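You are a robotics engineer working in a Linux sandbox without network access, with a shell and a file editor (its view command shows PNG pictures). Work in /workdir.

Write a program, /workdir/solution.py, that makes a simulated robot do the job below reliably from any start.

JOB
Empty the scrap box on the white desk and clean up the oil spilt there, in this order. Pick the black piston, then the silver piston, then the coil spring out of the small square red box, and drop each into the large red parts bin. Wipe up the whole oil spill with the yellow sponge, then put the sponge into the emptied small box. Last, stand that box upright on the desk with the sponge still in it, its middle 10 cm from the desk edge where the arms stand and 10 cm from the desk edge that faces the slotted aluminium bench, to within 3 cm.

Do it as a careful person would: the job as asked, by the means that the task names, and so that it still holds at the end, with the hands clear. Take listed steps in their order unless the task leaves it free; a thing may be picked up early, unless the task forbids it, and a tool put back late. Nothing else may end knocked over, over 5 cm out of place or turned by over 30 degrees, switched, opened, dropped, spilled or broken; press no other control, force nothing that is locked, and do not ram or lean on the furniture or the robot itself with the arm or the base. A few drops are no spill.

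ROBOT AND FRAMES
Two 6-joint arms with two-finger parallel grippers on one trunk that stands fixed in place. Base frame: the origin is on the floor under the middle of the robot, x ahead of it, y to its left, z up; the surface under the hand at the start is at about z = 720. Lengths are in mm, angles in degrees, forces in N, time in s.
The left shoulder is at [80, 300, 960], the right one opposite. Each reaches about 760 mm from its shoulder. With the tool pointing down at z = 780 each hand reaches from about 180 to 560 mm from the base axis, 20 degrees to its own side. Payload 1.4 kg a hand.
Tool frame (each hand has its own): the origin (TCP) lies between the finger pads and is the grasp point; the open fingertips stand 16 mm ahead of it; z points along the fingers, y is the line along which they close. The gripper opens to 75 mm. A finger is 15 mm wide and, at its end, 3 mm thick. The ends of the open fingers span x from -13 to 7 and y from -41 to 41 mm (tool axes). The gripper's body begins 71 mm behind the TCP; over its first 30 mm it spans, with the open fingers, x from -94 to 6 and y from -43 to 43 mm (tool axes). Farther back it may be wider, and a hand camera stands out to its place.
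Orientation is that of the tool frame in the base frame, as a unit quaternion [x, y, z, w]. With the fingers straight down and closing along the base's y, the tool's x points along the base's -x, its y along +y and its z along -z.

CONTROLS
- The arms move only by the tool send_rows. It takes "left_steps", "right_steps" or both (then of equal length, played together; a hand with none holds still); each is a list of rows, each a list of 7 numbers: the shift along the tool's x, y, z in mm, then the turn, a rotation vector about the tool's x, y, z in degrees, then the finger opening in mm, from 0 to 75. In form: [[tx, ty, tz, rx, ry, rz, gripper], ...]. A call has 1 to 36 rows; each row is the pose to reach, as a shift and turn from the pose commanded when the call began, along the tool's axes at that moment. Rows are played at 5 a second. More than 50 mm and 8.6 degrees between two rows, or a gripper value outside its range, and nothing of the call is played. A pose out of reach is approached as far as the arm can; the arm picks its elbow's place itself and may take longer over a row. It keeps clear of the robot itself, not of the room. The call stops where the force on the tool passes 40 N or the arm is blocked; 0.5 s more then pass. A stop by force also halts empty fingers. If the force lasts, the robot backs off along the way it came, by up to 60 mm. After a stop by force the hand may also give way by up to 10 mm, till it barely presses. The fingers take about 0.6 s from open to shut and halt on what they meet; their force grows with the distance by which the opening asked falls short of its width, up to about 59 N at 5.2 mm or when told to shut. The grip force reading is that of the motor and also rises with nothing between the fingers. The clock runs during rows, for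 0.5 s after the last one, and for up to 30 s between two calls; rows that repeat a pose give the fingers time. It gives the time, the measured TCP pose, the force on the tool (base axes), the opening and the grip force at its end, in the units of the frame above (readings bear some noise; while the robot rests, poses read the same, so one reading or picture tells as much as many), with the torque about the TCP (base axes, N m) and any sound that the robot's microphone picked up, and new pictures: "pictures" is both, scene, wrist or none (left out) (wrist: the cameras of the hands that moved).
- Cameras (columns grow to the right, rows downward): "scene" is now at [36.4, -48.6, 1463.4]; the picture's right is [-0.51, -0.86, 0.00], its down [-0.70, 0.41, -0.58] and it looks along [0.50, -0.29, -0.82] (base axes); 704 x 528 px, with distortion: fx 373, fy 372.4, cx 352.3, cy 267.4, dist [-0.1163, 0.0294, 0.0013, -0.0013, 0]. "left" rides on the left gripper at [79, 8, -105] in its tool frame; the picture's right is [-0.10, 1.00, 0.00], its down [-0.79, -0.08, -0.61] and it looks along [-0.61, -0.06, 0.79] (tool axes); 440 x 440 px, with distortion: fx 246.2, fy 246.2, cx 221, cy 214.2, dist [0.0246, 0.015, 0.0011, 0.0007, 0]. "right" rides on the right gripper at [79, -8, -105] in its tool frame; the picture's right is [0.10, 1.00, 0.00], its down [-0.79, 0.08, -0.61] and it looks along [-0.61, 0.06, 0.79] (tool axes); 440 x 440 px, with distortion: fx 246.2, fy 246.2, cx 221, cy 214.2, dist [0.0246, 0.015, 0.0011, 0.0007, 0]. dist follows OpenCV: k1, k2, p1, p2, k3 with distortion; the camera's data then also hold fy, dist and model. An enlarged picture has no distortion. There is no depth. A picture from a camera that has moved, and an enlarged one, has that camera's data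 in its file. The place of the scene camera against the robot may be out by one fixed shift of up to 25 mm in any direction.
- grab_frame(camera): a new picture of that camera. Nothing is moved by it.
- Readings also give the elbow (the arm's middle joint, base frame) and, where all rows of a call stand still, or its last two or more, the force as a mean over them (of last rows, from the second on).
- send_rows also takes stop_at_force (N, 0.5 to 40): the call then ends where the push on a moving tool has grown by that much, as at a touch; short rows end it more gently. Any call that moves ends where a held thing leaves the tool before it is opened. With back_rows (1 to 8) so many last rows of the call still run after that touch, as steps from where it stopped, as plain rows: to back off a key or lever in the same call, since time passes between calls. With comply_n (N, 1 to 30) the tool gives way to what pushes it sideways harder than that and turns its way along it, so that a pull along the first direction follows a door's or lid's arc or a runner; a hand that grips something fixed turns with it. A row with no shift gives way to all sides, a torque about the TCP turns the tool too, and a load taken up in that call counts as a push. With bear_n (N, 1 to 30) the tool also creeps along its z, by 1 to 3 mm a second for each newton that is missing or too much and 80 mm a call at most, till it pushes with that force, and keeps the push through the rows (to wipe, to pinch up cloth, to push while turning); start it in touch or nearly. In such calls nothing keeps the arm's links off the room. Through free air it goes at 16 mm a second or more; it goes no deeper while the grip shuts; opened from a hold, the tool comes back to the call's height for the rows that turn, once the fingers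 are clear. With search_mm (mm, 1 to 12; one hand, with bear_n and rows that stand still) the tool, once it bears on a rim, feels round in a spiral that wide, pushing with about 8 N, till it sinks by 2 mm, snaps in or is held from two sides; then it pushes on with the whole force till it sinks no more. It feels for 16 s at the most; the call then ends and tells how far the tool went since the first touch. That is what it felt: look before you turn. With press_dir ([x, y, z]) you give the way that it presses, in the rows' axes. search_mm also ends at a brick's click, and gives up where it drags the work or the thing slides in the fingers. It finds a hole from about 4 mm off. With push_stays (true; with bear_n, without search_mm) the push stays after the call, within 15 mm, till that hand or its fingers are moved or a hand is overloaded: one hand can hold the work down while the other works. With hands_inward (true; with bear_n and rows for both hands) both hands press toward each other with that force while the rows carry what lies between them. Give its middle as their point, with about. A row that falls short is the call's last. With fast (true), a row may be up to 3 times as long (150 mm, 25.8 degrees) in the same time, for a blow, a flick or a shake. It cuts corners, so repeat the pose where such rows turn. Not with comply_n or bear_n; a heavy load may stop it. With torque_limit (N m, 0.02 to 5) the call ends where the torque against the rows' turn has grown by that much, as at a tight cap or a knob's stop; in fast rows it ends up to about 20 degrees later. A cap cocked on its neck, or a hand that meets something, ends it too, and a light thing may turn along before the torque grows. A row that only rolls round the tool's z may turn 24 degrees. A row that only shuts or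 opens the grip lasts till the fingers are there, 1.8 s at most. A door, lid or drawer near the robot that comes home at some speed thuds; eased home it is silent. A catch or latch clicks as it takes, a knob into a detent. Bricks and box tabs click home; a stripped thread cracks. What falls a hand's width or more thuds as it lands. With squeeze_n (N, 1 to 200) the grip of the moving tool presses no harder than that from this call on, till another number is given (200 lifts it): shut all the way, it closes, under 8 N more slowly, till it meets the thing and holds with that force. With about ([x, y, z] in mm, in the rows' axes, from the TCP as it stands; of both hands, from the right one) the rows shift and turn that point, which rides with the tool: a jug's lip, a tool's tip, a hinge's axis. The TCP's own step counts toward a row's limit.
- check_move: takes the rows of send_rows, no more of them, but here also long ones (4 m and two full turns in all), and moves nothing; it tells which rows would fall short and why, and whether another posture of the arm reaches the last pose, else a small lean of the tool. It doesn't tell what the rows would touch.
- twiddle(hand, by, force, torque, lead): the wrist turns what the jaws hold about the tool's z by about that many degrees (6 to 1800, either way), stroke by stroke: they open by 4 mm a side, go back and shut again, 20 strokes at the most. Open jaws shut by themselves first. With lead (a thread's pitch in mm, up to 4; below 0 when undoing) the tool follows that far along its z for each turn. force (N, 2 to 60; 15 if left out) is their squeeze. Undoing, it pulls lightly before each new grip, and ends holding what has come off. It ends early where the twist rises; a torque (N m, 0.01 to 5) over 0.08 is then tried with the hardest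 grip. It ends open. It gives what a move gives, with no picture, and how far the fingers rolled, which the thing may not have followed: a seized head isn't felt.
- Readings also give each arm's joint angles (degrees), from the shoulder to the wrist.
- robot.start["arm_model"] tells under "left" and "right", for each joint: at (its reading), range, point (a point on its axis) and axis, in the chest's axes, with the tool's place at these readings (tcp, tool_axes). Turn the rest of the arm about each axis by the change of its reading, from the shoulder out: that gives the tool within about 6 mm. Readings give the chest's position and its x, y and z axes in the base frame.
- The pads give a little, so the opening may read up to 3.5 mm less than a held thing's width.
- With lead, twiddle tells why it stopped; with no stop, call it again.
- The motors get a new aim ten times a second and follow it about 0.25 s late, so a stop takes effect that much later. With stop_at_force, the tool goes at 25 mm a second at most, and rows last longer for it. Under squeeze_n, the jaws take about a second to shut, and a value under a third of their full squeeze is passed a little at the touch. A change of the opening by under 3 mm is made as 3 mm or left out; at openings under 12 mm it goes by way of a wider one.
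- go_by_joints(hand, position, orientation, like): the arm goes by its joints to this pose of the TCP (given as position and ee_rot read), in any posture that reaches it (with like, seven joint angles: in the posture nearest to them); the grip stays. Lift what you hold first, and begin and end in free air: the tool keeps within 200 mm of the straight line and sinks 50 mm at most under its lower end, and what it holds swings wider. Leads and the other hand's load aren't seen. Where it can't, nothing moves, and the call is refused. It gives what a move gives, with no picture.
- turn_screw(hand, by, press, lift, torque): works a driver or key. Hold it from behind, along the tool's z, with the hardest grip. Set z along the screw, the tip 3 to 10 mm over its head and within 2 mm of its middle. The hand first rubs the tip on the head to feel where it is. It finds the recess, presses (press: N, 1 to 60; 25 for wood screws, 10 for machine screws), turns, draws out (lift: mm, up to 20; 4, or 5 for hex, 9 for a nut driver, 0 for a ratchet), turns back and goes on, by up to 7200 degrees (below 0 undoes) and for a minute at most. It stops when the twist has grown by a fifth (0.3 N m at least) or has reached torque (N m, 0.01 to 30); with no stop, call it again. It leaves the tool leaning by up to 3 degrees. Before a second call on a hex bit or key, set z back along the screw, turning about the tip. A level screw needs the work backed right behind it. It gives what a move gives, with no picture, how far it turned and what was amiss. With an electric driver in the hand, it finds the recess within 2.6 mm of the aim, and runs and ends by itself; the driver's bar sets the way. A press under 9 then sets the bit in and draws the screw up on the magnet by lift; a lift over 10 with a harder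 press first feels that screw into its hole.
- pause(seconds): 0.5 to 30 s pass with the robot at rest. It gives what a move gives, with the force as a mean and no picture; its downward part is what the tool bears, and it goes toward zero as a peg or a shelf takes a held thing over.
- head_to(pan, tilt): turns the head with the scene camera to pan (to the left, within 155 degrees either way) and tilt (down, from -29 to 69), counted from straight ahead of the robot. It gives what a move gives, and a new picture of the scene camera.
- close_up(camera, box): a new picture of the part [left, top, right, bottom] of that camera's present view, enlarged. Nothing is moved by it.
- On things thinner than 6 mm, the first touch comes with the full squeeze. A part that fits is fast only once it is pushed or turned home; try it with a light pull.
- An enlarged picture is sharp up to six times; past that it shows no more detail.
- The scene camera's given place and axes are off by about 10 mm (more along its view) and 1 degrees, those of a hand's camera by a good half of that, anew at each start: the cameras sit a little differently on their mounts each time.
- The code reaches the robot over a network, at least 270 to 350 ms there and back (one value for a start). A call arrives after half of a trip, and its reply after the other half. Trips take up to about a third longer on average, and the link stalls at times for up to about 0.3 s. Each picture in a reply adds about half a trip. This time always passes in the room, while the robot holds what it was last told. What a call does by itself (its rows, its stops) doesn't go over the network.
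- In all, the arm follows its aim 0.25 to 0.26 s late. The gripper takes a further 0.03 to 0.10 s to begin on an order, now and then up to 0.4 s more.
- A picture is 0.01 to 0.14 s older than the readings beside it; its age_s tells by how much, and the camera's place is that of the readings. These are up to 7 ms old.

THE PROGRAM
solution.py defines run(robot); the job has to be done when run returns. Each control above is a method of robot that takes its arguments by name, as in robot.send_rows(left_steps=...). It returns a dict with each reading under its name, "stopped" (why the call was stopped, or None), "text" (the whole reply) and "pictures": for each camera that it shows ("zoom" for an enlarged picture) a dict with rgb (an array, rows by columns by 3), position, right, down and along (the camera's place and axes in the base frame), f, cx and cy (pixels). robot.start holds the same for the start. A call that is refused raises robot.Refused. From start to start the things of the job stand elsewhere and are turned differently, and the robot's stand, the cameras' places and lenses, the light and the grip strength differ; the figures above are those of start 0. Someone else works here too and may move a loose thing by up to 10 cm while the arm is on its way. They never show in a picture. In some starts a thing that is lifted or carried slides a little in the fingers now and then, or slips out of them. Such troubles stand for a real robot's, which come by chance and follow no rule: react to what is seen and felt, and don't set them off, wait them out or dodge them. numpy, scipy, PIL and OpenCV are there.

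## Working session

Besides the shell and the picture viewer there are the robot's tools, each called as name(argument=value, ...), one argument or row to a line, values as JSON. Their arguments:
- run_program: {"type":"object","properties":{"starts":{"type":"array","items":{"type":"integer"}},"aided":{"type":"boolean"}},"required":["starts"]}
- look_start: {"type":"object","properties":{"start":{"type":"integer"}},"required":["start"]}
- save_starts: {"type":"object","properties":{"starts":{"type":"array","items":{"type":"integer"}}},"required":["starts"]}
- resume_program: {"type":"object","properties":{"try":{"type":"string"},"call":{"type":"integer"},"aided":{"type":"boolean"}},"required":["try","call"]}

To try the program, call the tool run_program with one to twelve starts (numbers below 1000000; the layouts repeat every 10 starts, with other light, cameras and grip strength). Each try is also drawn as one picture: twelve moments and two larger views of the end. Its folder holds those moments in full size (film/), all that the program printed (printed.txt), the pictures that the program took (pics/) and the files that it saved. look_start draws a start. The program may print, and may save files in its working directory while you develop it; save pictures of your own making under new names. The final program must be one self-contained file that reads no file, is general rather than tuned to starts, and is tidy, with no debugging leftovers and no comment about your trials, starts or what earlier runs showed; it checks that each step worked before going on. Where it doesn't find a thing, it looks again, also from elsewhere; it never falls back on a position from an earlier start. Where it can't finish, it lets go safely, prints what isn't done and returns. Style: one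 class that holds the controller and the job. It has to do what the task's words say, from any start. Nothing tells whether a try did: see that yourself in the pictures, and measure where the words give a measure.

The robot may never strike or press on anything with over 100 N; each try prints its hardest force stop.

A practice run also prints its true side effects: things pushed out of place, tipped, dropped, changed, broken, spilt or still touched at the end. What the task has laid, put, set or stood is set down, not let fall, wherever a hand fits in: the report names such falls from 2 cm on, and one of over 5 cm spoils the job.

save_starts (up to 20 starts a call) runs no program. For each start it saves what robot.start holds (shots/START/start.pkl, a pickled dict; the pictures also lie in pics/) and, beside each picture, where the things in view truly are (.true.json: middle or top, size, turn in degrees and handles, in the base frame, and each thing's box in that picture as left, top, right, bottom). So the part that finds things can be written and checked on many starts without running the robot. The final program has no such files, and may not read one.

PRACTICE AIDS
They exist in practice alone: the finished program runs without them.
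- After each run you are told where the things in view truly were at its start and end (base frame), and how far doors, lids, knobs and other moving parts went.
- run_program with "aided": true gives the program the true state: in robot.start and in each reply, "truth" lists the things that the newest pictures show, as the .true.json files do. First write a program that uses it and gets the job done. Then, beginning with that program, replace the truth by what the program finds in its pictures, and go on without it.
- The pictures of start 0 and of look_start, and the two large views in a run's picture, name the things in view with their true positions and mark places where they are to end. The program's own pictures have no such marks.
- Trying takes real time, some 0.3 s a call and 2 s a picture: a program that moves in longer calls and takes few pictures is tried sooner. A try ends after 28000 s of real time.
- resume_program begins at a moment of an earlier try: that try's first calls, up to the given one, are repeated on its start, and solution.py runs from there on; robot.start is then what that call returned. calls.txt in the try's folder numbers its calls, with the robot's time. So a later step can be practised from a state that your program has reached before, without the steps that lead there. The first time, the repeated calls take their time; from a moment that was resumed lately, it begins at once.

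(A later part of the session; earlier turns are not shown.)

```bash
cd /workdir && cat p2.py | head -420
```

```text
# ---------------------------------------------------------------- the controller and the job

class DeskCleaner:
    def __init__(self, robot):
        self.robot = robot
        start = robot.start
        model = start["arm_model"]["right"]
        chest, chest_axes = np.array(start["chest position"]), np.array(start["chest axes"])
        used = np.any(model["axis"], axis=1)
        limits = np.array(model["range"])[used] + [5, -5]
        limits[2, 0] = 36                                   # keep the elbow well bent
        self.arm = SimpleNamespace(at=np.array(model["at"])[used], limits=limits, used=used,
                                   pivots=np.array(model["point"])[used] @ chest_axes + chest,
                                   hinges=unit(np.array(model["axis"])[used] @ chest_axes),
                                   tcp=np.array(model["tcp"]) @ chest_axes + chest,
                                   axes=(np.array(model["tool_axes"]) @ chest_axes).T)
        self.slant, self.rise = np.eye(3), np.zeros(3)      # the true hand pose against its reading
        self.lag = np.zeros(6)                              # how far each joint's command is ahead of the joint
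        self.take_readings(start)
        self.opening = min(self.width, 75.0)
        camera = view_of(start["pictures"]["right"])
        self.gains = {"right": white_balance(camera.rgb)}
        camera.eye, camera.axes = (camera.eye - self.position) @ self.axes, self.axes.T @ camera.axes
        self.hand_camera, self.head_camera, self.head_shift = camera, None, np.zeros(3)
        self.box = self.bin = self.sponge = None
        self.held, self.load = None, None                   # what the hand holds, and the block around it in tool axes
        self.parts = list(PARTS)                            # those that are not yet in the bin

    # ------------------------------------------------------------ arm

    def take_readings(self, reply):
        self.position = np.array(reply["right_position"], float)
        self.axes = Rotation.from_quat(reply["right_ee_rot"]).as_matrix()
        self.joints = np.array(reply["right_joint angles"])[self.arm.used]
        self.width = reply["right_grip_width"]

    @property
    def pose(self):
        return pose_of(self.position + self.rise, self.slant @ self.axes)

    def bearing(self, point):
        x, y = point[:2] - self.arm.pivots[0, :2]
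        return np.degrees(np.arctan2(y, x))

    def kinematics(self, joints):
        """The tool's position, axes and Jacobian for each set of joint angles."""
        spin, shift = np.tile(np.eye(3), (len(joints), 1, 1)), np.zeros((len(joints), 3))
        pivots, hinges = [], []
        for pivot, hinge, angle in zip(self.arm.pivots, self.arm.hinges, (joints - self.arm.at).T):
            pivots.append(spin @ pivot + shift)
            hinges.append(spin @ hinge)
            spin = spin @ turn(angle[:, None] * hinge)
            shift = pivots[-1] - spin @ pivot
        tcp = spin @ self.arm.tcp + shift
        columns = [np.c_[np.radians(np.cross(hinge, tcp - pivot)), hinge] for pivot, hinge in zip(pivots, hinges)]
        return tcp, spin @ self.arm.axes, np.stack(columns, -1)

    def solve(self, poses):
        """Joint angles and Jacobians for the poses, and which poses are within reach."""
        position, axes = poses[:, :3] - self.rise, self.slant.T @ axes_of(poses)
        joints, weight = np.tile(self.arm.at, (len(poses), 1)), np.array([1, 1, 1, 4, 4, 4.0])
        for _ in range(16):
            tcp, tool, jacobian = self.kinematics(joints)
            error = np.c_[position - tcp, rotvec_of(axes @ tool.transpose(0, 2, 1))] * weight
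            pull = jacobian.transpose(0, 2, 1) * weight
            step = np.linalg.solve(pull @ pull.transpose(0, 2, 1) + 0.02 * np.eye(6), pull @ error[..., None])[..., 0]
            step *= 20 / np.maximum(abs(step).max(1, keepdims=True), 20)
            joints = np.clip(joints + step, *self.arm.limits.T)
        return joints, jacobian, length(error) < 1

    def best(self, poses, merit, lift=0.0):
        """The index of the pose with the most merit that is within reach, also when lifted; None if there is none."""
        order = np.argsort(-merit)[:np.isfinite(merit).sum()]
        for chunk in np.split(order, range(150, len(order), 150)) if len(order) else []:
            fine = self.solve(poses[chunk])[2] & self.solve(poses[chunk] + lift * UP)[2]
            if fine.any():
                return chunk[fine.argmax()]
        return None

    def room(self, poses, opening, touching=None):
        """For each pose, the hand's distance from the things on the desk. The fingers may touch the named one."""
        gaps = [np.full(len(poses), 100.0)]
        for name, place, size, spare in (("bin", self.bin, BIN, 12), ("box", self.box, BOX, 0), ("sponge", self.sponge, SPONGE, 0)):
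            if place is not None and name != self.held:
                points = placed(walls(size, size[0] / 10, np.arange(size[2], 15, -35)), place)
                gaps.append(body_gap(points, poses, None if name == touching else self.load) - spare)
                if name != touching:
                    gaps.append(finger_gap(points, poses, opening) - spare)
        return np.min(gaps, 0)

    def send(self, rows, **options):
        reply = self.robot.send_rows(right_steps=[[*map(float, row), float(self.opening)] for row in rows], **options)
        self.take_readings(reply)
        return not reply["stopped"]

    def move(self, *poses, speed=150.0):
        """Go through the poses, leading each joint by its friction lag. False if the arm was stopped."""
        path = np.array([self.pose, *poses])
        legs = np.diff(path, axis=0)
        times = np.r_[0, np.cumsum(np.maximum(length(legs[:, :3]) / speed, abs(legs[:, 3:]).sum(1) / 27) + 1e-3)]
        share = np.linspace(0, 1, int(times[-1] * 5) + 3)
        steps = np.array([np.interp(times[-1] * share ** 2 * (3 - 2 * share), times, column) for column in path.T]).T
        for first in range(1, len(steps), 36):
            part = np.vstack([self.pose, steps[first:first + 36]])
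            joints, jacobian, _ = self.solve(part)
            lags = [self.lag]
            for change in np.diff(joints, axis=0):
                lags.append(np.clip(lags[-1] + 10 * change, np.minimum(lags[-1], -JOINT_LAG), np.maximum(lags[-1], JOINT_LAG)))
            lead = (jacobian @ np.array(lags)[..., None])[..., 0]
            position, axes = part[:, :3] - self.rise + lead[:, :3], turn(lead[:, 3:]) @ self.slant.T @ axes_of(part)
            if not self.send(np.c_[(position - position[0]) @ axes[0], rotvec_of(axes[0].T @ axes)][1:]):
                self.lag = np.zeros(6)
                return False
            behind = np.r_[position[-1] - self.position, rotvec_of(axes[-1] @ self.axes.T)]
            self.lag = np.clip(np.linalg.solve(jacobian[-1], behind), -2 * JOINT_LAG, 2 * JOINT_LAG)
        return True

    def settle(self, pose, speed=60.0, within=0.8):
        """Move to a nearby pose and take up what friction has left. False if the hand doesn't get there."""
        for _ in range(4):
            if length(self.pose[:3] - pose[:3]) < within and length(self.pose[3:] - pose[3:]) < 1.5:
                break
            if not self.move(pose, speed=speed):
                return False
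        return length(self.pose[:3] - pose[:3]) < within + 2.5

    def travel(self, goal):
        """Go to a pose by the shortest way that keeps clear of the things on the desk."""
        start, routes = self.pose, []
        for lift, back in product((None, 0, 30, 60, 100, 150), (0, 50, 100)):
            ends = np.array([start, goal])
            if lift is not None:
                top = ends[:, 2].max() + lift
                ends[:, :2] -= unit(ends[:, :2] - self.arm.pivots[0, :2]) * np.minimum(back, top - ends[:, 2:3])
                ends[:, 3:] += (ends[::-1, 3:] - ends[:, 3:]) * np.minimum((top - ends[:, 2:3]) / 250, 0.5)
                ends[:, 2] = top
            route = np.array([start, *ends, goal])
            along = np.concatenate([np.linspace(a, b, 14) for a, b in zip(route, route[1:])])
            room = self.room(along, self.width)
            cramped = max(min(room[0] - 1, room[-1] - 1, 15) - room.min(), 0)
            cost = length(np.diff(route[:, :3], axis=0)).sum() + 100 * cramped + 40 * (~self.solve(along)[2]).sum()
            routes.append((cost, route))
        return self.move(*min(routes, key=lambda r: r[0])[1][1:], speed=110.0 if self.held else 150.0)

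    def set_fingers(self, opening, **options):
        self.opening = opening
        self.send(np.zeros((2, 6)), **options)

    def let_go(self, opening):
        self.set_fingers(min(opening, 75.0))
        self.held, self.load = None, None

    def park(self):
        if length(self.pose - PARK) > 20:
            self.travel(PARK)

    # ------------------------------------------------------------ cameras

    def close_up(self, camera, wide, points):
        """An enlarged picture, white-balanced, of the part of a camera's view that holds the points."""
        size = np.array(wide.rgb.shape[1::-1])
        pixels = project(wide, points).clip(0, size)
        span = size * np.clip((np.ptp(pixels, axis=0) / size).max(), 1 / 7, 0.95)
        low = np.clip((pixels.min(0) + pixels.max(0) - span) / 2, 0, size - span)
        view = view_of(self.robot.close_up(camera=camera, box=[int(v) for v in (*low, *(low + span))])["pictures"]["zoom"])
        view.rgb *= self.gains.setdefault(camera, white_balance(view.rgb))
        return view

    def head_view(self, points):
        view = self.close_up("scene", self.head_camera, np.asarray(points) - self.head_shift)
        view.eye += self.head_shift
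        return view

    def on_hand(self, view):
        """The view, placed where the hand camera is now."""
        axes = axes_of(self.pose)
        return SimpleNamespace(**{**vars(view), "eye": self.pose[:3] + axes @ self.hand_camera.eye, "axes": axes @ self.hand_camera.axes})

    def hand_view(self, points):
        return self.on_hand(self.close_up("right", self.on_hand(self.hand_camera), points))

    def from_tool(self, points):
        return np.asarray(points) @ axes_of(self.pose).T + self.pose[:3]

    def finger_mask(self, view):
        mask = np.zeros(view.rgb.shape[:2], bool)
        for side, heights in product((1, -1), ((-1, 23), (23, 62))):
            points = [[x, side * (self.width / 2 + y), 16 - h] for h in heights
                      for x in (7.5, finger_back(h)) for y in (-1, finger_thickness(h) + 1.5)]
            mask |= silhouette(view, self.from_tool(points))
        return mask

    def fingertip_pixel(self, view, tip):
        """The pixel of the fingertip that should lie at this point of the tool, or None."""
        expected = project(view, self.from_tool(tip))
        ahead = project(view, self.from_tool(tip - self.hand_camera.axes[:, 1] * [1, 0, 1])) - expected
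        scale, light = length(ahead), view.rgb.max(-1)
        pixels = np.moveaxis(np.indices(light.shape)[::-1], 0, -1)
        near = length(pixels - expected) < 32 * scale
        finger = pixels[largest(near & (light < np.percentile(light[near], [2, 60]).mean()) & (redness(view.rgb) < 0.15))]
        if len(finger) < 20 * scale ** 2:
            return None
        out = finger @ unit(ahead)
        end = np.sort(out)[-3:].mean()
        middle = finger[out > end - 1.5 * scale].mean(0)
        return middle + unit(ahead) * (end - middle @ unit(ahead))

    def calibrate_hand_camera(self):
        """Find where the camera sits on the hand from the fingertips, seen against the bare desk."""
        self.set_fingers(75.0)
        for shift in ([-40, -10], [-40, -70], [10, -30], [-50, -280]):
            spot = self.goal + shift
            self.travel(np.r_[spot, DESK + 100, self.bearing(spot) / 2, 0, 0])
            tips = np.array([(TIP + [0, self.width / 2, 0]) * [1, side, 1] for side in (1, -1)])
            view = self.hand_view(self.from_tool(tips * [1, 1.8, 1]))
            pixels = [self.fingertip_pixel(view, tip) for tip in tips]
            if any(pixel is None for pixel in pixels):
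                continue
            across = [np.eye(3) - np.outer(way, way) for way in unit(rays(view, pixels)) @ axes_of(self.pose)]
            eye = np.linalg.solve(sum(across), sum(a @ tip for a, tip in zip(across, tips)))
            if length(across[0] @ (tips[0] - eye)) < 1.5 and length(eye - self.hand_camera.eye) < 40:
                self.hand_camera.eye = eye
                return
        raise RuntimeError("the hand camera doesn't show the fingertips clearly")

    # ------------------------------------------------------------ finding things

    def overview(self):
        """A head picture of the work area, and the pixels that show this area."""
        view = self.head_view([[x, y, DESK] + self.head_shift for x, y in product(*WORK_AREA)])
        low, high = np.array(WORK_AREA).T
        level = ground(view, DESK + 60)[..., :2]
        return view, ((level > low) & (level < high)).all(-1)

    def survey(self):
        """With the arm out of the way, find the bin, the box and the sponge."""
        for nod in (0, 0, 4):
            self.park()
            if self.head_camera is None or nod:
                self.head_camera = view_of(self.robot.head_to(pan=HEAD["pan"], tilt=HEAD["tilt"] + nod)["pictures"]["scene"])
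            view, area = self.overview()
            red = is_red(view.rgb) & area
            found_bin = fit_block(view, largest(red), BIN)
            if found_bin is None:
                continue
            box = fit_block(view, largest(red & ~silhouette(view, placed(corners(BIN, 6), found_bin))), BOX)
            if box is None:
                continue
            self.bin, self.box = found_bin, box
            if self.held != "sponge":
                self.sponge = fit_block(view, largest(is_yellow(view.rgb) & area), SPONGE)
            return view
        raise RuntimeError("the parts bin and the small box are not both in sight")

    def find_goal(self, view):
        """The point 10 cm from the desk's near edge and from its left edge, which faces the aluminium bench."""
        for inside in (self.box, self.sponge, self.bin - [170, 0, 0, 0]):
            near = inside is not None and find_desk_edge(view, inside, 180)
            left = near and find_desk_edge(view, inside[:2] + near[0] * (near[1] - near[0] @ inside[:2] - 110), 90)
            if left and abs(near[0] @ left[0]) < 0.06:
                return np.linalg.solve([near[0], left[0]], [near[1] - 100, left[1] - 100])
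        raise RuntimeError("the desk's edges are not in sight")

    def locate_box(self, view):
        """The box near where it was last seen: its foot's middle and its axes, or None."""
        red = is_red(view.rgb)
        red &= ~silhouette(view, placed(corners(BIN, 10), self.bin)) | silhouette(view, placed(corners(BOX, 3), self.box))
        red &= silhouette(view, placed(corners(BOX, 45), self.box))
        place = fit_block(view, red, BOX, guess=self.box, rise=8.0)
        if place is None:
            return None
        place[3] = self.box[3] + wrap(place[3] - self.box[3], 90)
        foot, axes, share = refine_box(view, place)
        return (foot, axes) if share > 0.35 and axes[2, 2] > 0.98 else None

    def see_box(self):
        """Measure the box with the hand camera. As it stands level, it also tells the hand's true height and tilt."""
        view = self.hand_view(placed(corners(BOX, 14), self.box))
        found = self.locate_box(view)
        if found is None or abs(self.rise[2] + DESK - found[0][2]) > 30:
            return None
        foot, axes = found
        level = turn(np.degrees(np.cross(axes[:, 2], [0, 0, 1])))
        foot = self.pose[:3] + level @ (foot - self.pose[:3])
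        self.slant, self.rise = level @ self.slant, self.rise + [0, 0, DESK - foot[2]]
        self.box = np.r_[foot[:2], DESK, self.box[3] + wrap(rotvec_of(level @ axes)[2] - self.box[3])]
        return self.on_hand(view)

    def look_at(self, point, half, side=0):
        """Bring the hand camera steeply over a place of this half-width, from the given side if the arm can."""
        options = np.array(list(product(range(-90, 91, 15), (0, 8, 16, 24, 32), (185, 215, 260))), float)
        angles = np.c_[self.bearing(point) + options[:, 0], options[:, 1], np.zeros(len(options))]
        back = half + (options[:, 2] - 35) * np.tan(np.radians(options[:, 1]))
        way = np.radians(angles[:, 0])
        eyes = np.c_[point[0] - back * np.cos(way), point[1] - back * np.sin(way), DESK + options[:, 2]]
        poses = poses_at(eyes, angles, self.hand_camera.eye)
        merit = 10 * np.minimum(self.room(poses, self.width), 18) - back - options[:, 2] / 2 - 0.5 * abs(options[:, 0] - side)
        choice = self.best(poses, merit)
        if choice is None:
            raise RuntimeError("a thing of the job lies out of reach")
        self.travel(poses[choice])

    def look_into_box(self, side=0):
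        """A hand picture of the box from above. If the box has gone from its place, the head looks for it."""
        for attempt in range(4):
            self.look_at(self.box, 58, side + (0, 0, 60, -60)[attempt])
            for _ in range(3):
                before, view = self.box, self.see_box()
                if view is None:
                    break
                if length((self.box - before)[:2]) < 10:
                    return view
            self.survey()
        raise RuntimeError("the hand camera doesn't find the small box")

    def align_head_camera(self):
        """Shift the head camera's place so that it sees the box where the hand does."""
        for _ in range(3):
            found = self.locate_box(self.head_view(placed(corners(BOX, 35), self.box)))
            self.look_into_box()
            by_hand = self.box
            self.park()
            again = self.locate_box(self.head_view(placed(corners(BOX, 55), self.box)))
            if found and again and length((found[0] - again[0])[:2]) < 10:
                self.head_shift = self.head_shift + by_hand[:3] - (found[0] + again[0]) / 2
                return
            self.survey()
        raise RuntimeError("head and hand cameras don't agree on the small box")

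    def bin_stays(self):
        """Whether the bin is still where it was last seen. The arm may hide part of it."""
        view, area = self.overview()
        known = silhouette(view, placed(corners(BIN, 14), self.bin)) | silhouette(view, placed(corners(BOX, 25), self.box))
        stray = largest(is_red(view.rgb) & area & ~known)
        return stray.sum() < 1200 * pixels_per_mm(view, self.bin) ** 2

    def home_in(self, pose, anchor, sight, heights):
        """Come down toward a pose that is planned around a thing's place, sighting the thing at each height over it.

        Returns the pose as corrected, or None if the thing has gone from its place or the hand was held up."""
        inside, yaw = local(pose[:3], anchor), pose[3] - anchor[3]
        place = anchor
        if not self.travel(pose + heights[0] * UP):
            return None
        for height in heights:
            for _ in range(3):
                if not self.settle(pose + height * UP):
                    return None
                place = sight()
                if place is None or length((place - anchor)[:2]) > 18 or abs(place[3] - anchor[3]) > 12:
                    return None
                before, pose = pose, np.r_[placed(inside, place), place[3] + yaw, pose[4:]]
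                if length((pose - before)[:2]) < 4:
                    break
            self.settle(pose + height * UP)
        return pose

    def sight_box(self):
        return None if self.see_box() is None else self.box

    # ------------------------------------------------------------ the parts

    def parts_in_box(self, view):
        inner = BOX[0] - 2 * BOX_WALL - 2.5
        visible = silhouette(view, placed(corners((inner, inner, 0)) + [0, 0, BOX[2] - 1], self.box)) & ~self.finger_mask(view)
        scale, found = pixels_per_mm(view, self.box), {}
        for name in self.parts:
            part = match_part(view, name, against_red(view, name, visible, scale), visible, self.box[:3] + [0, 0, BOX_FLOOR], 40)
            if part.score > (0.55 if name == "coil spring" else 0.72) and part.strength > 0.45:
                found[name] = part
                shape = silhouette(view, placed(part_rings(name, part.lying).reshape(-1, 3), part.place))
                visible &= ~ndimage.binary_dilation(shape, iterations=int(scale) + 1)
        return found

    def plan_pinch(self, part, others):
        """The hand pose and opening that leave the fingers the most room around a part."""
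        cylinders, rings = PARTS[part.name], part_rings(part.name, part.lying)
        if part.lying:
            across = part.place[3] + np.array([-10, 0, 10, 170, 180, 190])
            holds = [(ring.mean((0, 1)), 2 * radius, across) for ring, (_, _, radius) in zip(rings, cylinders)]
            holds.append(((rings[0, 0].mean(0) + rings[-1, -1].mean(0)) / 2, cylinders[-1][1] + 2, across + 90))
        else:
            holds = [([0, 0, cylinders[-1][1] - 5], 2 * cylinders[-1][2], self.bearing(part.place) + np.arange(-105, 106, 7.5))]
        options = np.array([[*placed(point, part.place), wrap(yaw), pitch, lean, width + spare, aside]
                            for point, width, yaws in holds for yaw, pitch, lean, (spare, aside) in
                            product(yaws, (0, 8, 16, 24, 32), (-21, -14, -7, 0, 7, 14, 21),
                                    ((6, 0), (8, 0), (10, 0), (13, 0), (8, 1.5), (8, -1.5)))])
        openings = options[:, 6]
        poses = poses_at(options[:, :3], options[:, 3:6], PAD + options[:, 7:] * [0, 1, 0])
        axes = axes_of(poses)
        lowest = poses[:, 2] + axes[:, 2] @ [6.5, 0, 16] - abs(axes[:, 2, 1]) * (openings / 2 + 2)
        raised = np.maximum(part.place[2] + 1 - lowest, 0)
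        poses += raised[:, None] * UP
        points = [placed(part_rings(p.name, p.lying, 4)[:, :, ::2].reshape(-1, 3), p.place) for p in [part, *others]]
        rim = placed(walls(BOX, 3, [BOX[2] - BOX_WALL / 2, BOX[2] / 2], BOX_WALL / 2), self.box)
        gap = np.minimum(finger_gap(np.concatenate(points), poses, openings), finger_gap(rim, poses, openings) - BOX_WALL / 2)
        merit = (np.minimum(gap, 6) - 0.1 * abs(poses[:, 5]) - 0.03 * poses[:, 4] - 0.7 * raised
                 - 0.008 * abs(poses[:, 3] - self.bearing(part.place)))
        good = np.argsort(-merit)[:1500]
        poses, openings = poses[good], openings[good]
        choice = self.best(poses, merit[good] + np.minimum(self.room(poses, openings, touching="box"), 8), lift=55)
        if choice is None:
            raise RuntimeError(f"the {part.name} lies out of reach")
        return poses[choice], openings[choice]

    def holds_part(self):
        return 3 < self.width < 26

    def pick_part(self, name, side):
        """One attempt to get the part into the fingers."""
        found = self.parts_in_box(self.look_into_box(side))
        if name not in found:
            return False
        part = found.pop(name)
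        pose, opening = self.plan_pinch(part, found.values())
        self.set_fingers(opening)
        over_rim = DESK + BOX[2] + 32 - pose[2]
        pose = self.home_in(pose, self.box, self.sight_box, [over_rim, 16])
```

```bash
cd /workdir && cat p2.py | tail -n +421; cat exp.py dev.py mont.py
```

```text
        if pose is None:
            self.move(self.pose + 30 * UP)
            return False
        self.settle(pose, speed=30.0, within=1.2)
        self.set_fingers(0.0, squeeze_n=25)
        if self.holds_part():
            self.move(pose + (over_rim + 15) * UP, speed=50.0)
        if self.holds_part():
            self.held, self.load = name, ((-14, -12, 0), (12, 12, 30))
            return True
        self.set_fingers(opening)
        self.move(pose + (over_rim + 15) * UP, speed=50.0)
        return False

    def plan_drop(self):
        """A pose low over the middle of the bin, or as near to it as the arm reaches."""
        options = np.array(list(product((-30, -15, 0, 15, 30), range(-70, 71, 20), (-40, -15, 10, 35, 60),
                                        (-30, 0, 30), (10, 25, 35, 45, 55, 65, 75))), float)
        points = placed(options[:, :3] + [0, 0, BIN[2]], self.bin)
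        poses = poses_at(points, np.c_[self.bearing(self.bin) + options[:, 3], options[:, 4], np.zeros(len(points))], [0, 0, 18])
        inside = (np.array(BIN[:2]) / 2 - abs(options[:, :2])).min(1)
        merit = inside - 0.1 * abs(options[:, 1]) - 0.3 * options[:, 2] - 0.2 * abs(options[:, 3]) - 0.4 * options[:, 4]
        choice = self.best(poses, np.where(self.room(poses, 40) > 5, merit, -np.inf), lift=60)
        if choice is None:
            raise RuntimeError("the parts bin is out of reach")
        return poses[choice]

    def over_bin(self):
        return (abs(local(self.from_tool([0, 0, 18]), self.bin)[:2]) < np.array(BIN[:2]) / 2 - 20).all()

    def drop_into_bin(self):
        """Carry the held part to the bin and drop it there. False if it was lost on the way."""
        for _ in range(4):
            pose = self.plan_drop()
            above = pose + max(DESK + BIN[2] + 55 - pose[2], 0) * UP
            arrived = self.travel(above)
            if arrived and self.holds_part():
                if not self.bin_stays():
                    self.survey()
                    continue
                arrived = self.move(pose, speed=80.0)
            if not self.holds_part() or arrived and self.over_bin():
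                landed = self.over_bin()
                self.let_go(35.0)
                if landed:
                    self.move(self.pose + max(above[2] - self.pose[2], 0) * UP)
                return landed
        raise RuntimeError("the hand doesn't get to the parts bin")

    def scrap_part(self, name):
        for side in (0, 0, 70, -70, 0, 70, -70, 0):
            if self.pick_part(name, side) and self.drop_into_bin():
                self.parts.remove(name)
                return
        raise RuntimeError(f"the {name} could not be brought to the bin")

    # ------------------------------------------------------------ the sponge

    def sight_sponge(self):
        view = self.hand_view(placed(corners(SPONGE, 30), self.sponge))
        place = fit_block(view, is_yellow(view.rgb), SPONGE, guess=self.sponge)
        if place is not None:
            self.sponge = np.r_[place[:3], self.sponge[3] + wrap(place[3] - self.sponge[3], 180)]
            return self.sponge
        return None

    def pick_sponge(self):
        for _ in range(5):
            self.survey()
            if self.sponge is None:
                continue
            angles = np.array([[wrap(self.sponge[3] + flip), pitch, 0] for flip in (0, 180) for pitch in (20, 28)])
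            poses = poses_at(np.r_[self.sponge[:2], DESK + 13], angles, PAD)
            merit = 10 * np.minimum(self.room(poses, 58, "sponge"), 3) - angles[:, 1] - 0.1 * abs(angles[:, 0] - self.bearing(self.sponge))
            choice = self.best(poses, merit, lift=60)
            if choice is None:
                break
            self.set_fingers(58.0)
            pose = self.home_in(poses[choice], self.sponge, self.sight_sponge, [55, 24])
            if pose is not None:
                self.settle(pose, speed=40.0, within=1.5)
                self.set_fingers(0.0, squeeze_n=15)
                if 15 < self.width < 50:
                    self.held, self.load = "sponge", ((-38, -23, -8), (38, 23, 32))
                    self.sponge_grip = self.pose - [0, 0, 0, 0, 0, 0]
                    self.move(self.pose + 25 * UP, speed=60.0)
                    return
                self.set_fingers(58.0)
            self.move(self.pose + 50 * UP)
        raise RuntimeError("the sponge could not be picked up")

    def prepare(self):
        self.goal = self.find_goal(self.survey())
        self.calibrate_hand_camera()
        self.align_head_camera()
        self.goal = self.find_goal(self.survey())

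def run(robot):
    import sys; sys.path.insert(0, '/workdir')
    import dev
    tap, log = dev.instrument(globals(), robot)
    j = DeskCleaner(tap)
    j.prepare(); log(f'eye {j.hand_camera.eye} head {j.head_shift} goal {j.goal}')
    for n in PARTS: j.scrap_part(n)
    j.pick_sponge()
    j.hand_view(placed(corners(SPONGE, 30), j.sponge))
"""Development wrapper: logs calls and intermediate results to log.txt."""
import sys, time, pickle, traceback, numpy as np
np.set_printoptions(suppress=True, precision=1, linewidth=200)
def short(v):
    if isinstance(v, np.ndarray): return str(v) if v.size <= 6 else f'<{v.shape}>'
    if isinstance(v, (float, np.floating)): return '%.2f' % v
    if isinstance(v, (tuple, list)): return '(' + ', '.join(short(x) for x in v[:6]) + ')'
    if isinstance(v, dict): return '{' + ', '.join(f'{k}: {short(x)}' for k, x in v.items()) + '}'
    if hasattr(v, 'rgb'): return '<view>'
    if hasattr(v, 'lying'): return short(tuple(vars(v).values()))
    if callable(v): return 'fn'
    return str(v)[:60]
class Tap:
    def __init__(s, robot, log): s.r = robot; s.start = robot.start; s.Refused = robot.Refused; s.log = log; s.n = 0; s.truth = {}; s.note(robot.start)
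    def note(s, o):
        for t in o.get('truth', []):
            if t['name'] in ('large piston', 'small piston', 'coil spring', 'sponge', 'reject box', 'parts bin') and t['centre'][1] < 150:
                now = np.array([*t['centre'], t.get('yaw', 0) if 'box' in t['name'] or 'bin' in t['name'] else 0, t.get('tilt', 0)])
                if t['name'] not in s.truth or abs(s.truth[t['name']] - now).max() > 1.5: s.log(f'   TRUTH {t["name"]} {now} {t.get("yaw","")} {t.get("corners","")}'); s.truth[t['name']] = now
    def __getattr__(s, k):
        def call(**kw):
            o = getattr(s.r, k)(**kw); s.n += 1; s.last = o
            extra = [l for l in o['text'].split('\n') if not l.startswith(('left', 'right', 'chest', 'head', 't:')) and 'times' not in l]
            if 'right_position' in o: s.log(f'  #{s.n} {k}[{len(kw.get("right_steps", []))}] t={o["t"]} p={o["right_position"]} F={o["right_ft_force"]} w={o["right_grip_width"]}/{o["right_grip_force"]} {extra or ""}')
            else: s.log(f'  #{s.n} {k} {kw.get("camera")} {kw.get("box")}')
            s.note(o); return o
        return call
def instrument(mod, robot, quiet=()):
    f = open('log.txt', 'w')
    def log(t): f.write(t + '\n'); f.flush()
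    tap = Tap(robot, log); C = mod['DeskCleaner']
    skip = {'take_readings', 'bearing', 'kinematics', 'solve', 'best', 'room', 'send', 'close_up', 'on_hand', 'from_tool', 'finger_mask', 'holds_part', 'holds', 'overview', 'set_fingers', 'park', 'sight_box', 'let_go', *quiet}
    def wrapf(name, fn, method):
        def g(*a, **k):
            r = fn(*a, **k)
            if name in ('hand_view', 'head_view'):
                import cv2
                cv2.imwrite(f'v{tap.n:03d}.jpg', r.rgb[..., ::-1].clip(0, 255).astype('u1'), [1, 92])
                pickle.dump(({**vars(r), 'rgb': r.rgb.astype('f2')}, {x: v for x, v in vars(a[0]).items() if x != 'robot' and not hasattr(v, 'rgb') and x not in ('before',)}), open(f'v{tap.n:03d}.pkl', 'wb'))
            elif name == 'move': log(f' move to {short(a[-1])} err {short(a[0].pose - a[-1])} {r}')
            elif name == 'see_box': log(f'see_box {r is not None} {a[0].box} rise {a[0].rise[2]:.1f} slant {mod["rotvec_of"](a[0].slant)}')
            elif name in ('settle', 'travel') and r: pass
            else: log(f'{name}{short(a[1:]) if method else ""} -> {short(r)}')
            return r
        return g
    for name, fn in list(vars(C).items()):
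        if callable(fn) and not name.startswith('_') and name not in skip: setattr(C, name, wrapf(name, fn, True))
    for name in ('fit_block', 'refine_box', 'match_part'): mod[name] = wrapf(name, mod[name], False)
    return tap, log
import sys
from PIL import Image, ImageDraw
def mont(files, out, cols=4, h=400):
    ims=[Image.open(f).convert('RGB') if isinstance(f,str) else Image.fromarray(f) for f in files]
    ims=[im.resize((int(im.width*h/im.height),h),Image.LANCZOS) for im in ims]
    for im,f in zip(ims,files):
        if isinstance(f,str): ImageDraw.Draw(im).text((3,3),f.split('/')[-1],fill=(255,255,0))
    rows=[ims[i:i+cols] for i in range(0,len(ims),cols)]
    o=Image.new('RGB',(max(sum(i.width for i in r) for r in rows),h*len(rows)))
    for j,r in enumerate(rows):
        x=0
        for im in r: o.paste(im,(x,j*h)); x+=im.width
    o.save(out)
if __name__=='__main__':
    mont(sys.argv[3:],'/workdir/tmp/m.png',int(sys.argv[1]),int(sys.argv[2]))
```

```bash
cd /workdir && sed -n 1,175p runs/005_start0/log.txt | cut -c1-190
```

```text
   TRUTH large piston [ 439. -233.  735.    0.    0.] 163.0 
   TRUTH parts bin [ 630. -118.  784.   93.    1.] 93.0 
   TRUTH small piston [ 398. -255.  735.    0.    0.] 163.0 
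   TRUTH coil spring [ 429. -265.  732.    0.    0.] 163.0 
   TRUTH sponge [ 320. -170.  731.    0.    0.]  [[289.0, -192.0, 732.0], [353.0, -189.0, 732.0], [351.0, -148.0, 732.0], [287.0, -151.0, 732.0]]
   TRUTH reject box [ 419. -244.  740.  163.    0.] 163.0 
  #1 send_rows[9] t=2.8 p=[300.0, -419.9, 960.6] F=[4.1, -0.3, -0.4] w=74.9/0.0 
 move to [ 300. -420.  960.  -25.   15.    0.] err [ 0.   0.1  0.6  0.3 -0.  -0.1] True
  #2 head_to[0] t=4.2 p=[300.0, -419.9, 960.5] F=[3.1, -0.9, 0.8] w=74.9/0.1 
  #3 close_up scene [134, 115, 603, 467]
fit_block -> [ 637.3 -108.8  687.4   93.5]
fit_block -> [ 421.8 -239.   685.6  -16.1]
fit_block -> [ 307.  -157.2  717.2    2.9]
survey() -> <view>
find_goal(<view>) -> [347.2 -56.6]
  #4 send_rows[2] t=7.0 p=[299.9, -419.9, 960.5] F=[3.0, -1.2, 0.6] w=74.9/0.1 
  #5 send_rows[14] t=10.9 p=[307.2, -66.2, 820.3] F=[-3.0, -3.2, 0.0] w=74.9/0.0 
 move to [307.2 -66.6 820.   21.7   0.    0. ] err [-0.   0.4  0.3 -0.   0.   0. ] True
  #6 close_up right [96, 64, 339, 308]
fingertip_pixel(<view>, [ 6.  38.6 15.5]) -> [437.5 218.6]
fingertip_pixel(<view>, [  6.  -38.6  15.5]) -> [117.4 225. ]
  #7 send_rows[4] t=13.4 p=[307.5, -126.5, 819.2] F=[3.9, 2.5, -1.0] w=74.9/0.1 
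 move to [ 307.2 -126.6  820.    17.5    0.     0. ] err [ 0.3  0.1 -0.8  0.1 -0.4 -0.1] True
  #8 close_up right [96, 64, 339, 308]
fingertip_pixel(<view>, [ 6.  38.6 15.5]) -> [358.3 247.9]
fingertip_pixel(<view>, [  6.  -38.6  15.5]) -> [117.3 225.3]
calibrate_hand_camera() -> None
  #9 close_up scene [331, 252, 432, 328]
fit_block -> [ 414.5 -235.4  699.   -16.1]
refine_box -> ([ 412.4 -234.4  704.2], <(3, 3)>, 0.72)
locate_box(<view>) -> ([ 412.4 -234.4  704.2], <(3, 3)>)
  #10 send_rows[7] t=17.1 p=[445.1, -224.4, 801.2] F=[-3.4, -0.6, 0.7] w=74.9/0.1 
 move to [ 445.4 -223.3  801.5    9.6    0.     0. ] err [-0.3 -1.1 -0.3  0.2  0.1 -0.4] True
look_at([ 421.8 -239.   685.6  -16.1], 58, 0) -> None
  #11 close_up right [119, 0, 323, 204]
fit_block -> [ 423.9 -242.9  714.7  -14.9]
refine_box -> ([ 424.7 -242.8  716. ], <(3, 3)>, 0.69)
locate_box(<view>) -> ([ 424.7 -242.8  716. ], <(3, 3)>)
see_box True [ 421.3 -242.6  720.   -14.9] rise 3.2 slant [0.2 2.2 0. ]
look_into_box() -> <view>
  #12 send_rows[11] t=20.9 p=[299.8, -420.2, 955.7] F=[0.8, 0.7, -1.8] w=74.9/0.1 
 move to [ 300. -420.  960.  -25.   15.    0.] err [-0.2 -0.2 -1.1 -0.1 -0.  -0.2] True
  #13 close_up scene [328, 240, 443, 326]
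fit_block -> [ 419.7 -238.6  689.7  -16.1]
refine_box -> ([ 412.6 -234.5  703.9], <(3, 3)>, 0.91)
locate_box(<view>) -> ([ 412.6 -234.5  703.9], <(3, 3)>)
align_head_camera() -> None
  #14 close_up scene [134, 115, 603, 467]
fit_block -> [ 644.6 -116.4  705.7   93.4]
fit_block -> [ 428.  -245.6  706.8  -16.2]
fit_block -> [ 321.3 -167.7  718.9    3.3]
survey() -> <view>
find_goal(<view>) -> [360.4 -63.1]
prepare() -> None
eye [  83.8  -11.6 -103.5] head [ 8.9 -8.1 15.9] goal [360.4 -63.1]
  #15 send_rows[11] t=26.1 p=[450.4, -231.1, 828.4] F=[-5.5, -0.3, -0.2] w=74.9/0.1 
 move to [ 451.9 -230.4  831.5    8.4    0.     0. ] err [-1.5 -0.7  0.1 -0.3 -0.   0.1] True
look_at([ 428.  -245.6  706.8  -16.2], 58, 0) -> None
  #16 close_up right [121, 3, 317, 199]
fit_block -> [ 422.3 -241.9  718.2  -14.7]
refine_box -> ([ 421.7 -241.9  720.4], <(3, 3)>, 0.79)
locate_box(<view>) -> ([ 421.7 -241.9  720.4], <(3, 3)>)
see_box True [ 421.1 -241.3  720.   -14.9] rise 2.7 slant [0.5 2.5 0. ]
look_into_box(0) -> <view>
match_part -> (black piston, False, [ 441.1 -229.8  724.     0. ], 0.93, 0.82)
match_part -> (silver piston, False, [ 400.1 -253.3  724.     0. ], 0.97, 0.90)
match_part -> (coil spring, False, [ 432.6 -262.3  724.     0. ], 0.87, 0.96)
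parts_in_box(<view>) -> {black piston: (black piston, False, [ 441.1 -229.8  724.     0. ], 0.93, 0.82), silver piston: (silver piston, False, [ 400.1 -253.3  724.     0. ], 0.97, 0.90), coi
plan_pinch((black piston, False, [ 441.1 -229.8  724.     0. ], 0.93, 0.82), dict_values([namespace(name='silver piston', lying=False, pl) -> ([ 434.1 -229.2  749.5   -4.5   32.     0. ], 14
  #17 send_rows[2] t=29.8 p=[452.0, -229.8, 827.8] F=[-0.1, 0.0, 1.1] w=14.4/0.0 
  #18 send_rows[10] t=33.0 p=[432.5, -230.0, 789.6] F=[3.0, 1.0, -1.4] w=14.4/0.0 
 move to [ 434.1 -229.2  792.    -4.5   32.     0. ] err [-1.6 -0.8  0.3 -0.1 -0.4  0.1] True
  #19 send_rows[2] t=34.2 p=[433.1, -229.1, 788.8] F=[-1.9, -0.2, 2.1] w=14.4/0.1 
 move to [ 434.1 -229.2  792.    -4.5   32.     0. ] err [-1.   0.1 -0.5 -0.  -0.1  0.3] True
  #20 send_rows[2] t=35.5 p=[433.8, -229.5, 789.2] F=[-4.8, -2.5, 2.3] w=14.4/0.1 
 move to [ 434.1 -229.2  792.    -4.5   32.     0. ] err [-0.3 -0.3 -0.1 -0.1  0.2 -0.2] True
  #21 close_up right [82, 0, 358, 276]
fit_block -> [ 424.1 -241.2  725.2  -16.1]
refine_box -> ([ 424.  -241.1  726.2], <(3, 3)>, 0.67)
locate_box(<view>) -> ([ 424.  -241.1  726.2], <(3, 3)>)
see_box True [ 423.2 -240.8  720.   -15.6] rise -3.5 slant [0.8 3.2 0. ]
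  #22 send_rows[2] t=37.3 p=[436.5, -228.7, 795.4] F=[0.3, -1.4, -3.2] w=14.4/0.0 
 move to [ 436.2 -228.9  792.    -5.3   32.     0. ] err [ 0.3  0.2 -0.1 -0.1  0.   0. ] True
  #23 send_rows[4] t=38.9 p=[437.2, -229.5, 770.7] F=[0.2, 0.7, 1.6] w=14.4/0.1 
 move to [ 436.2 -228.9  765.5   -5.3   32.     0. ] err [ 1.  -0.6  1.6 -0.2  0.5  0.1] True
  #24 send_rows[2] t=40.1 p=[436.2, -228.1, 768.7] F=[-1.2, -0.7, 1.3] w=14.4/0.1 
 move to [ 436.2 -228.9  765.5   -5.3   32.     0. ] err [-0.   0.8 -0.4  0.1  0.2  0.1] True
  #25 send_rows[2] t=41.4 p=[435.9, -230.8, 769.0] F=[0.2, 0.6, -2.1] w=14.4/0.0 
 move to [ 436.2 -228.9  765.5   -5.3   32.     0. ] err [-0.3 -1.9 -0.1  0.   0.  -0.4] True
  #26 send_rows[2] t=42.6 p=[437.3, -227.7, 770.1] F=[0.3, -0.8, 0.3] w=14.4/0.2 
 move to [ 436.2 -228.9  765.5   -5.3   32.     0. ] err [ 1.1  1.2  1.  -0.2  0.   0.1] True
  #27 close_up right [51, 0, 366, 314]
fit_block -> [ 423.3 -240.7  719.5   73.9]
refine_box -> ([ 423.1 -240.7  720.5], <(3, 3)>, 0.60)
locate_box(<view>) -> ([ 423.1 -240.7  720.5], <(3, 3)>)
see_box True [ 423.1 -240.7  720.   -15.7] rise -4.0 slant [0.7 3.2 0. ]
  #28 send_rows[2] t=44.4 p=[434.8, -230.0, 768.8] F=[3.0, 1.0, -2.9] w=14.4/0.0 
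 move to [ 436.2 -228.8  765.5   -5.3   32.     0. ] err [-1.4 -1.2 -0.8 -0.1  0.  -0.1] True
  #29 send_rows[2] t=45.6 p=[434.3, -228.1, 768.3] F=[-0.6, -0.1, -1.6] w=14.4/0.1 
 move to [ 436.2 -228.8  765.5   -5.3   32.     0. ] err [-1.9  0.7 -1.3  0.1 -0.3  0.1] True
  #30 send_rows[2] t=46.9 p=[436.8, -230.1, 769.8] F=[-0.2, 0.1, -2.6] w=14.4/0.1 
 move to [ 436.2 -228.8  765.5   -5.3   32.     0. ] err [ 0.6 -1.3  0.2 -0.1  0.  -0.1] True
  #31 send_rows[2] t=48.1 p=[436.4, -228.0, 769.5] F=[3.1, 0.1, -1.2] w=14.4/0.1 
 move to [ 436.2 -228.8  765.5   -5.3   32.     0. ] err [ 0.2  0.8 -0.1  0.1  0.2  0.1] True
home_in([ 434.1 -229.2  749.5   -4.5   32.     0. ], [ 421.1 -241.3  720.   -14.9], fn, (42.47, 16)) -> [ 436.2 -228.8  749.5   -5.3   32.     0. ]
  #32 send_rows[4] t=49.8 p=[434.8, -230.4, 753.2] F=[1.8, 1.1, -0.2] w=14.4/0.0 
 move to [ 436.2 -228.8  749.5   -5.3   32.     0. ] err [-1.4 -1.6 -0.4 -0.1 -0.2 -0.1] True
  #33 send_rows[2] t=51.0 p=[436.8, -227.4, 754.4] F=[-2.6, -1.3, 2.2] w=14.4/0.1 
 move to [ 436.2 -228.8  749.5   -5.3   32.     0. ] err [0.6 1.4 0.8 0.  0.3 0.3] True
  #34 send_rows[2] t=52.3 p=[436.9, -229.4, 753.4] F=[-4.8, -1.2, 3.2] w=14.4/0.0 
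 move to [ 436.2 -228.8  749.5   -5.3   32.     0. ] err [ 0.7 -0.6 -0.2 -0.1  0.  -0.1] True
  #35 send_rows[2] t=53.9 p=[437.2, -229.7, 753.4] F=[-1.7, -0.2, 1.9] w=6.5/49.8 
  #36 send_rows[7] t=56.1 p=[435.5, -228.5, 810.6] F=[0.2, -0.3, -2.7] w=6.5/49.8 
   TRUTH large piston [ 437. -232.  791.    0.    1.] 163.0 
 move to [ 436.2 -228.8  807.    -5.3   32.     0. ] err [-0.7  0.3 -0.4  0.1  0.3  0.2] True
pick_part(black piston, 0) -> True
plan_drop() -> [ 607.4 -120.5  807.    17.4   25.     0. ]
  #37 send_rows[22] t=62.6 p=[608.3, -122.3, 907.4] F=[2.4, 0.4, 0.1] w=6.5/49.4 
   TRUTH large piston [ 595. -130.  870.    0.   10.] -175.0 
 move to [ 607.4 -120.5  900.    17.4   25.     0. ] err [ 0.9 -1.8  3.4 -0.6  0.4  0.1] True
  #38 close_up scene [134, 115, 603, 467]
   TRUTH large piston [ 597. -129.  873.    0.   10.] -175.0 
bin_stays() -> True
  #39 send_rows[8] t=65.5 p=[610.5, -119.4, 816.1] F=[5.7, 2.1, 1.8] w=6.5/49.4 
   TRUTH large piston [ 614. -124.  802.    0.    6.] -175.0 
 move to [ 607.4 -120.5  807.    17.4   25.     0. ] err [ 3.1  1.1  5.1 -0.   0.6  0.1] True
over_bin() -> True
over_bin() -> True
  #40 send_rows[2] t=67.0 p=[605.9, -121.1, 808.5] F=[2.4, 0.5, 0.7] w=35.3/0.0 
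   TRUTH large piston [616. -91. 737.   0.  83.] -28.0 
  #41 send_rows[5] t=68.8 p=[609.3, -120.6, 912.9] F=[-6.3, -2.3, 0.0] w=35.3/0.1 
 move to [ 605.9 -121.1  900.    17.7   24.5   -0.1] err [ 3.4  0.5  8.9 -0.1  1.3  0. ] True
drop_into_bin() -> True
scrap_part(black piston) -> None
  #42 send_rows[11] t=72.1 p=[457.9, -223.1, 845.0] F=[1.0, 1.1, 2.2] w=35.3/0.0 
 move to [ 446.7 -225.1  831.5    9.3    0.     0. ] err [11.2  2.   9.5 -0.6  2.4  0.5] True
look_at([ 423.1 -240.7  720.   -15.7], 58, 0) -> None
  #43 close_up right [121, 0, 319, 198]
fit_block -> [ 429.9 -240.1  716.3  -15.3]
refine_box -> ([ 430.2 -239.7  717.4], <(3, 3)>, 0.75)
locate_box(<view>) -> ([ 430.2 -239.7  717.4], <(3, 3)>)
see_box True [ 429.2 -241.   720.   -15.1] rise -1.9 slant [ 0.1  3.7 -0. ]
look_into_box(0) -> <view>
match_part -> (silver piston, False, [ 408.2 -253.   724.     0. ], 0.97, 0.88)
match_part -> (coil spring, False, [ 440.7 -261.5  724.     0. ], 0.83, 0.79)
parts_in_box(<view>) -> {silver piston: (silver piston, False, [ 408.2 -253.   724.     0. ], 0.97, 0.88), coil spring: (coil spring, False, [ 440.7 -261.5  724.     0. ], 0.83, 0.79)}
plan_pinch((silver piston, False, [ 408.2 -253.   724.     0. ], 0.97, 0.88), dict_values([namespace(name='coil spring', lying=False, plac) -> ([ 406.7 -252.6  752.   -14.8    0.     0. ], 1
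  #44 send_rows[2] t=76.2 p=[449.6, -225.1, 837.8] F=[-1.1, 1.0, 0.5] w=13.3/0.2 
  #45 send_rows[6] t=78.5 p=[409.6, -250.4, 798.1] F=[4.9, 1.0, -0.8] w=13.3/0.1 
 move to [ 406.7 -252.6  792.   -14.8    0.     0. ] err [ 2.9  2.2  4.2 -0.3  0.5  0.4] True
  #46 send_rows[2] t=79.7 p=[406.4, -253.6, 794.2] F=[2.2, 1.3, 0.5] w=13.3/0.1 
 move to [ 406.7 -252.6  792.   -14.8    0.     0. ] err [-0.3 -1.   0.3 -0.4  0.3  0.3] True
  #47 send_rows[2] t=80.9 p=[407.3, -252.1, 795.4] F=[-5.8, -1.0, 0.6] w=13.3/0.0 
 move to [ 406.7 -252.6  792.   -14.8    0.     0. ] err [ 0.6  0.5  1.5 -0.   0.4  0.1] True
  #48 send_rows[2] t=82.2 p=[407.1, -252.6, 794.7] F=[-3.5, 0.3, 1.8] w=13.3/0.1 
 move to [ 406.7 -252.6  792.   -14.8    0.     0. ] err [ 0.4  0.   0.8 -0.2 -0.1  0.1] True
  #49 send_rows[2] t=83.4 p=[407.3, -251.9, 793.8] F=[-0.4, -0.4, 1.5] w=13.3/0.0 
 move to [ 406.7 -252.6  792.   -14.8    0.     0. ] err [ 0.6  0.7 -0.1  0.2  0.1  0. ] True
  #50 close_up right [170, 101, 346, 277]
fit_block -> [ 420.5 -242.4  713.   -15.1]
refine_box -> ([ 419.9 -242.3  714.2], <(3, 3)>, 0.70)
locate_box(<view>) -> ([ 419.9 -242.3  714.2], <(3, 3)>)
see_box True [ 420.6 -242.3  720.   -14.7] rise 3.8 slant [ 0.1  3.2 -0. ]
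  #51 send_rows[2] t=85.1 p=[399.0, -253.4, 789.4] F=[4.8, 0.7, -1.1] w=13.3/0.0 
 move to [ 398.3 -254.1  792.   -14.4    0.     0. ] err [0.7 0.7 1.2 0.1 0.1 0.2] True
  #52 send_rows[2] t=86.4 p=[397.2, -254.1, 787.0] F=[1.8, 0.0, -0.5] w=13.3/0.1 
 move to [ 398.3 -254.1  792.   -14.4    0.     0. ] err [-1.1 -0.  -1.2 -0.2  0.1  0.2] True
  #53 send_rows[2] t=87.6 p=[397.5, -253.3, 788.1] F=[-2.6, -0.2, 0.3] w=13.3/0.1 
 move to [ 398.3 -254.1  792.   -14.4    0.     0. ] err [-0.8  0.8 -0.1 -0.1  0.  -0. ] True
  #54 send_rows[2] t=88.8 p=[400.4, -253.8, 789.5] F=[-1.2, 0.1, 1.1] w=13.3/0.0 
 move to [ 398.3 -254.1  792.   -14.4    0.     0. ] err [ 2.1  0.3  1.3 -0.2  0.3  0.1] True
  #55 close_up right [170, 98, 346, 274]
fit_block -> [ 421.1 -243.5  719.   -15.3]
refine_box -> ([ 420.8 -243.4  720.2], <(3, 3)>, 0.69)
locate_box(<view>) -> ([ 420.8 -243.4  720.2], <(3, 3)>)
```

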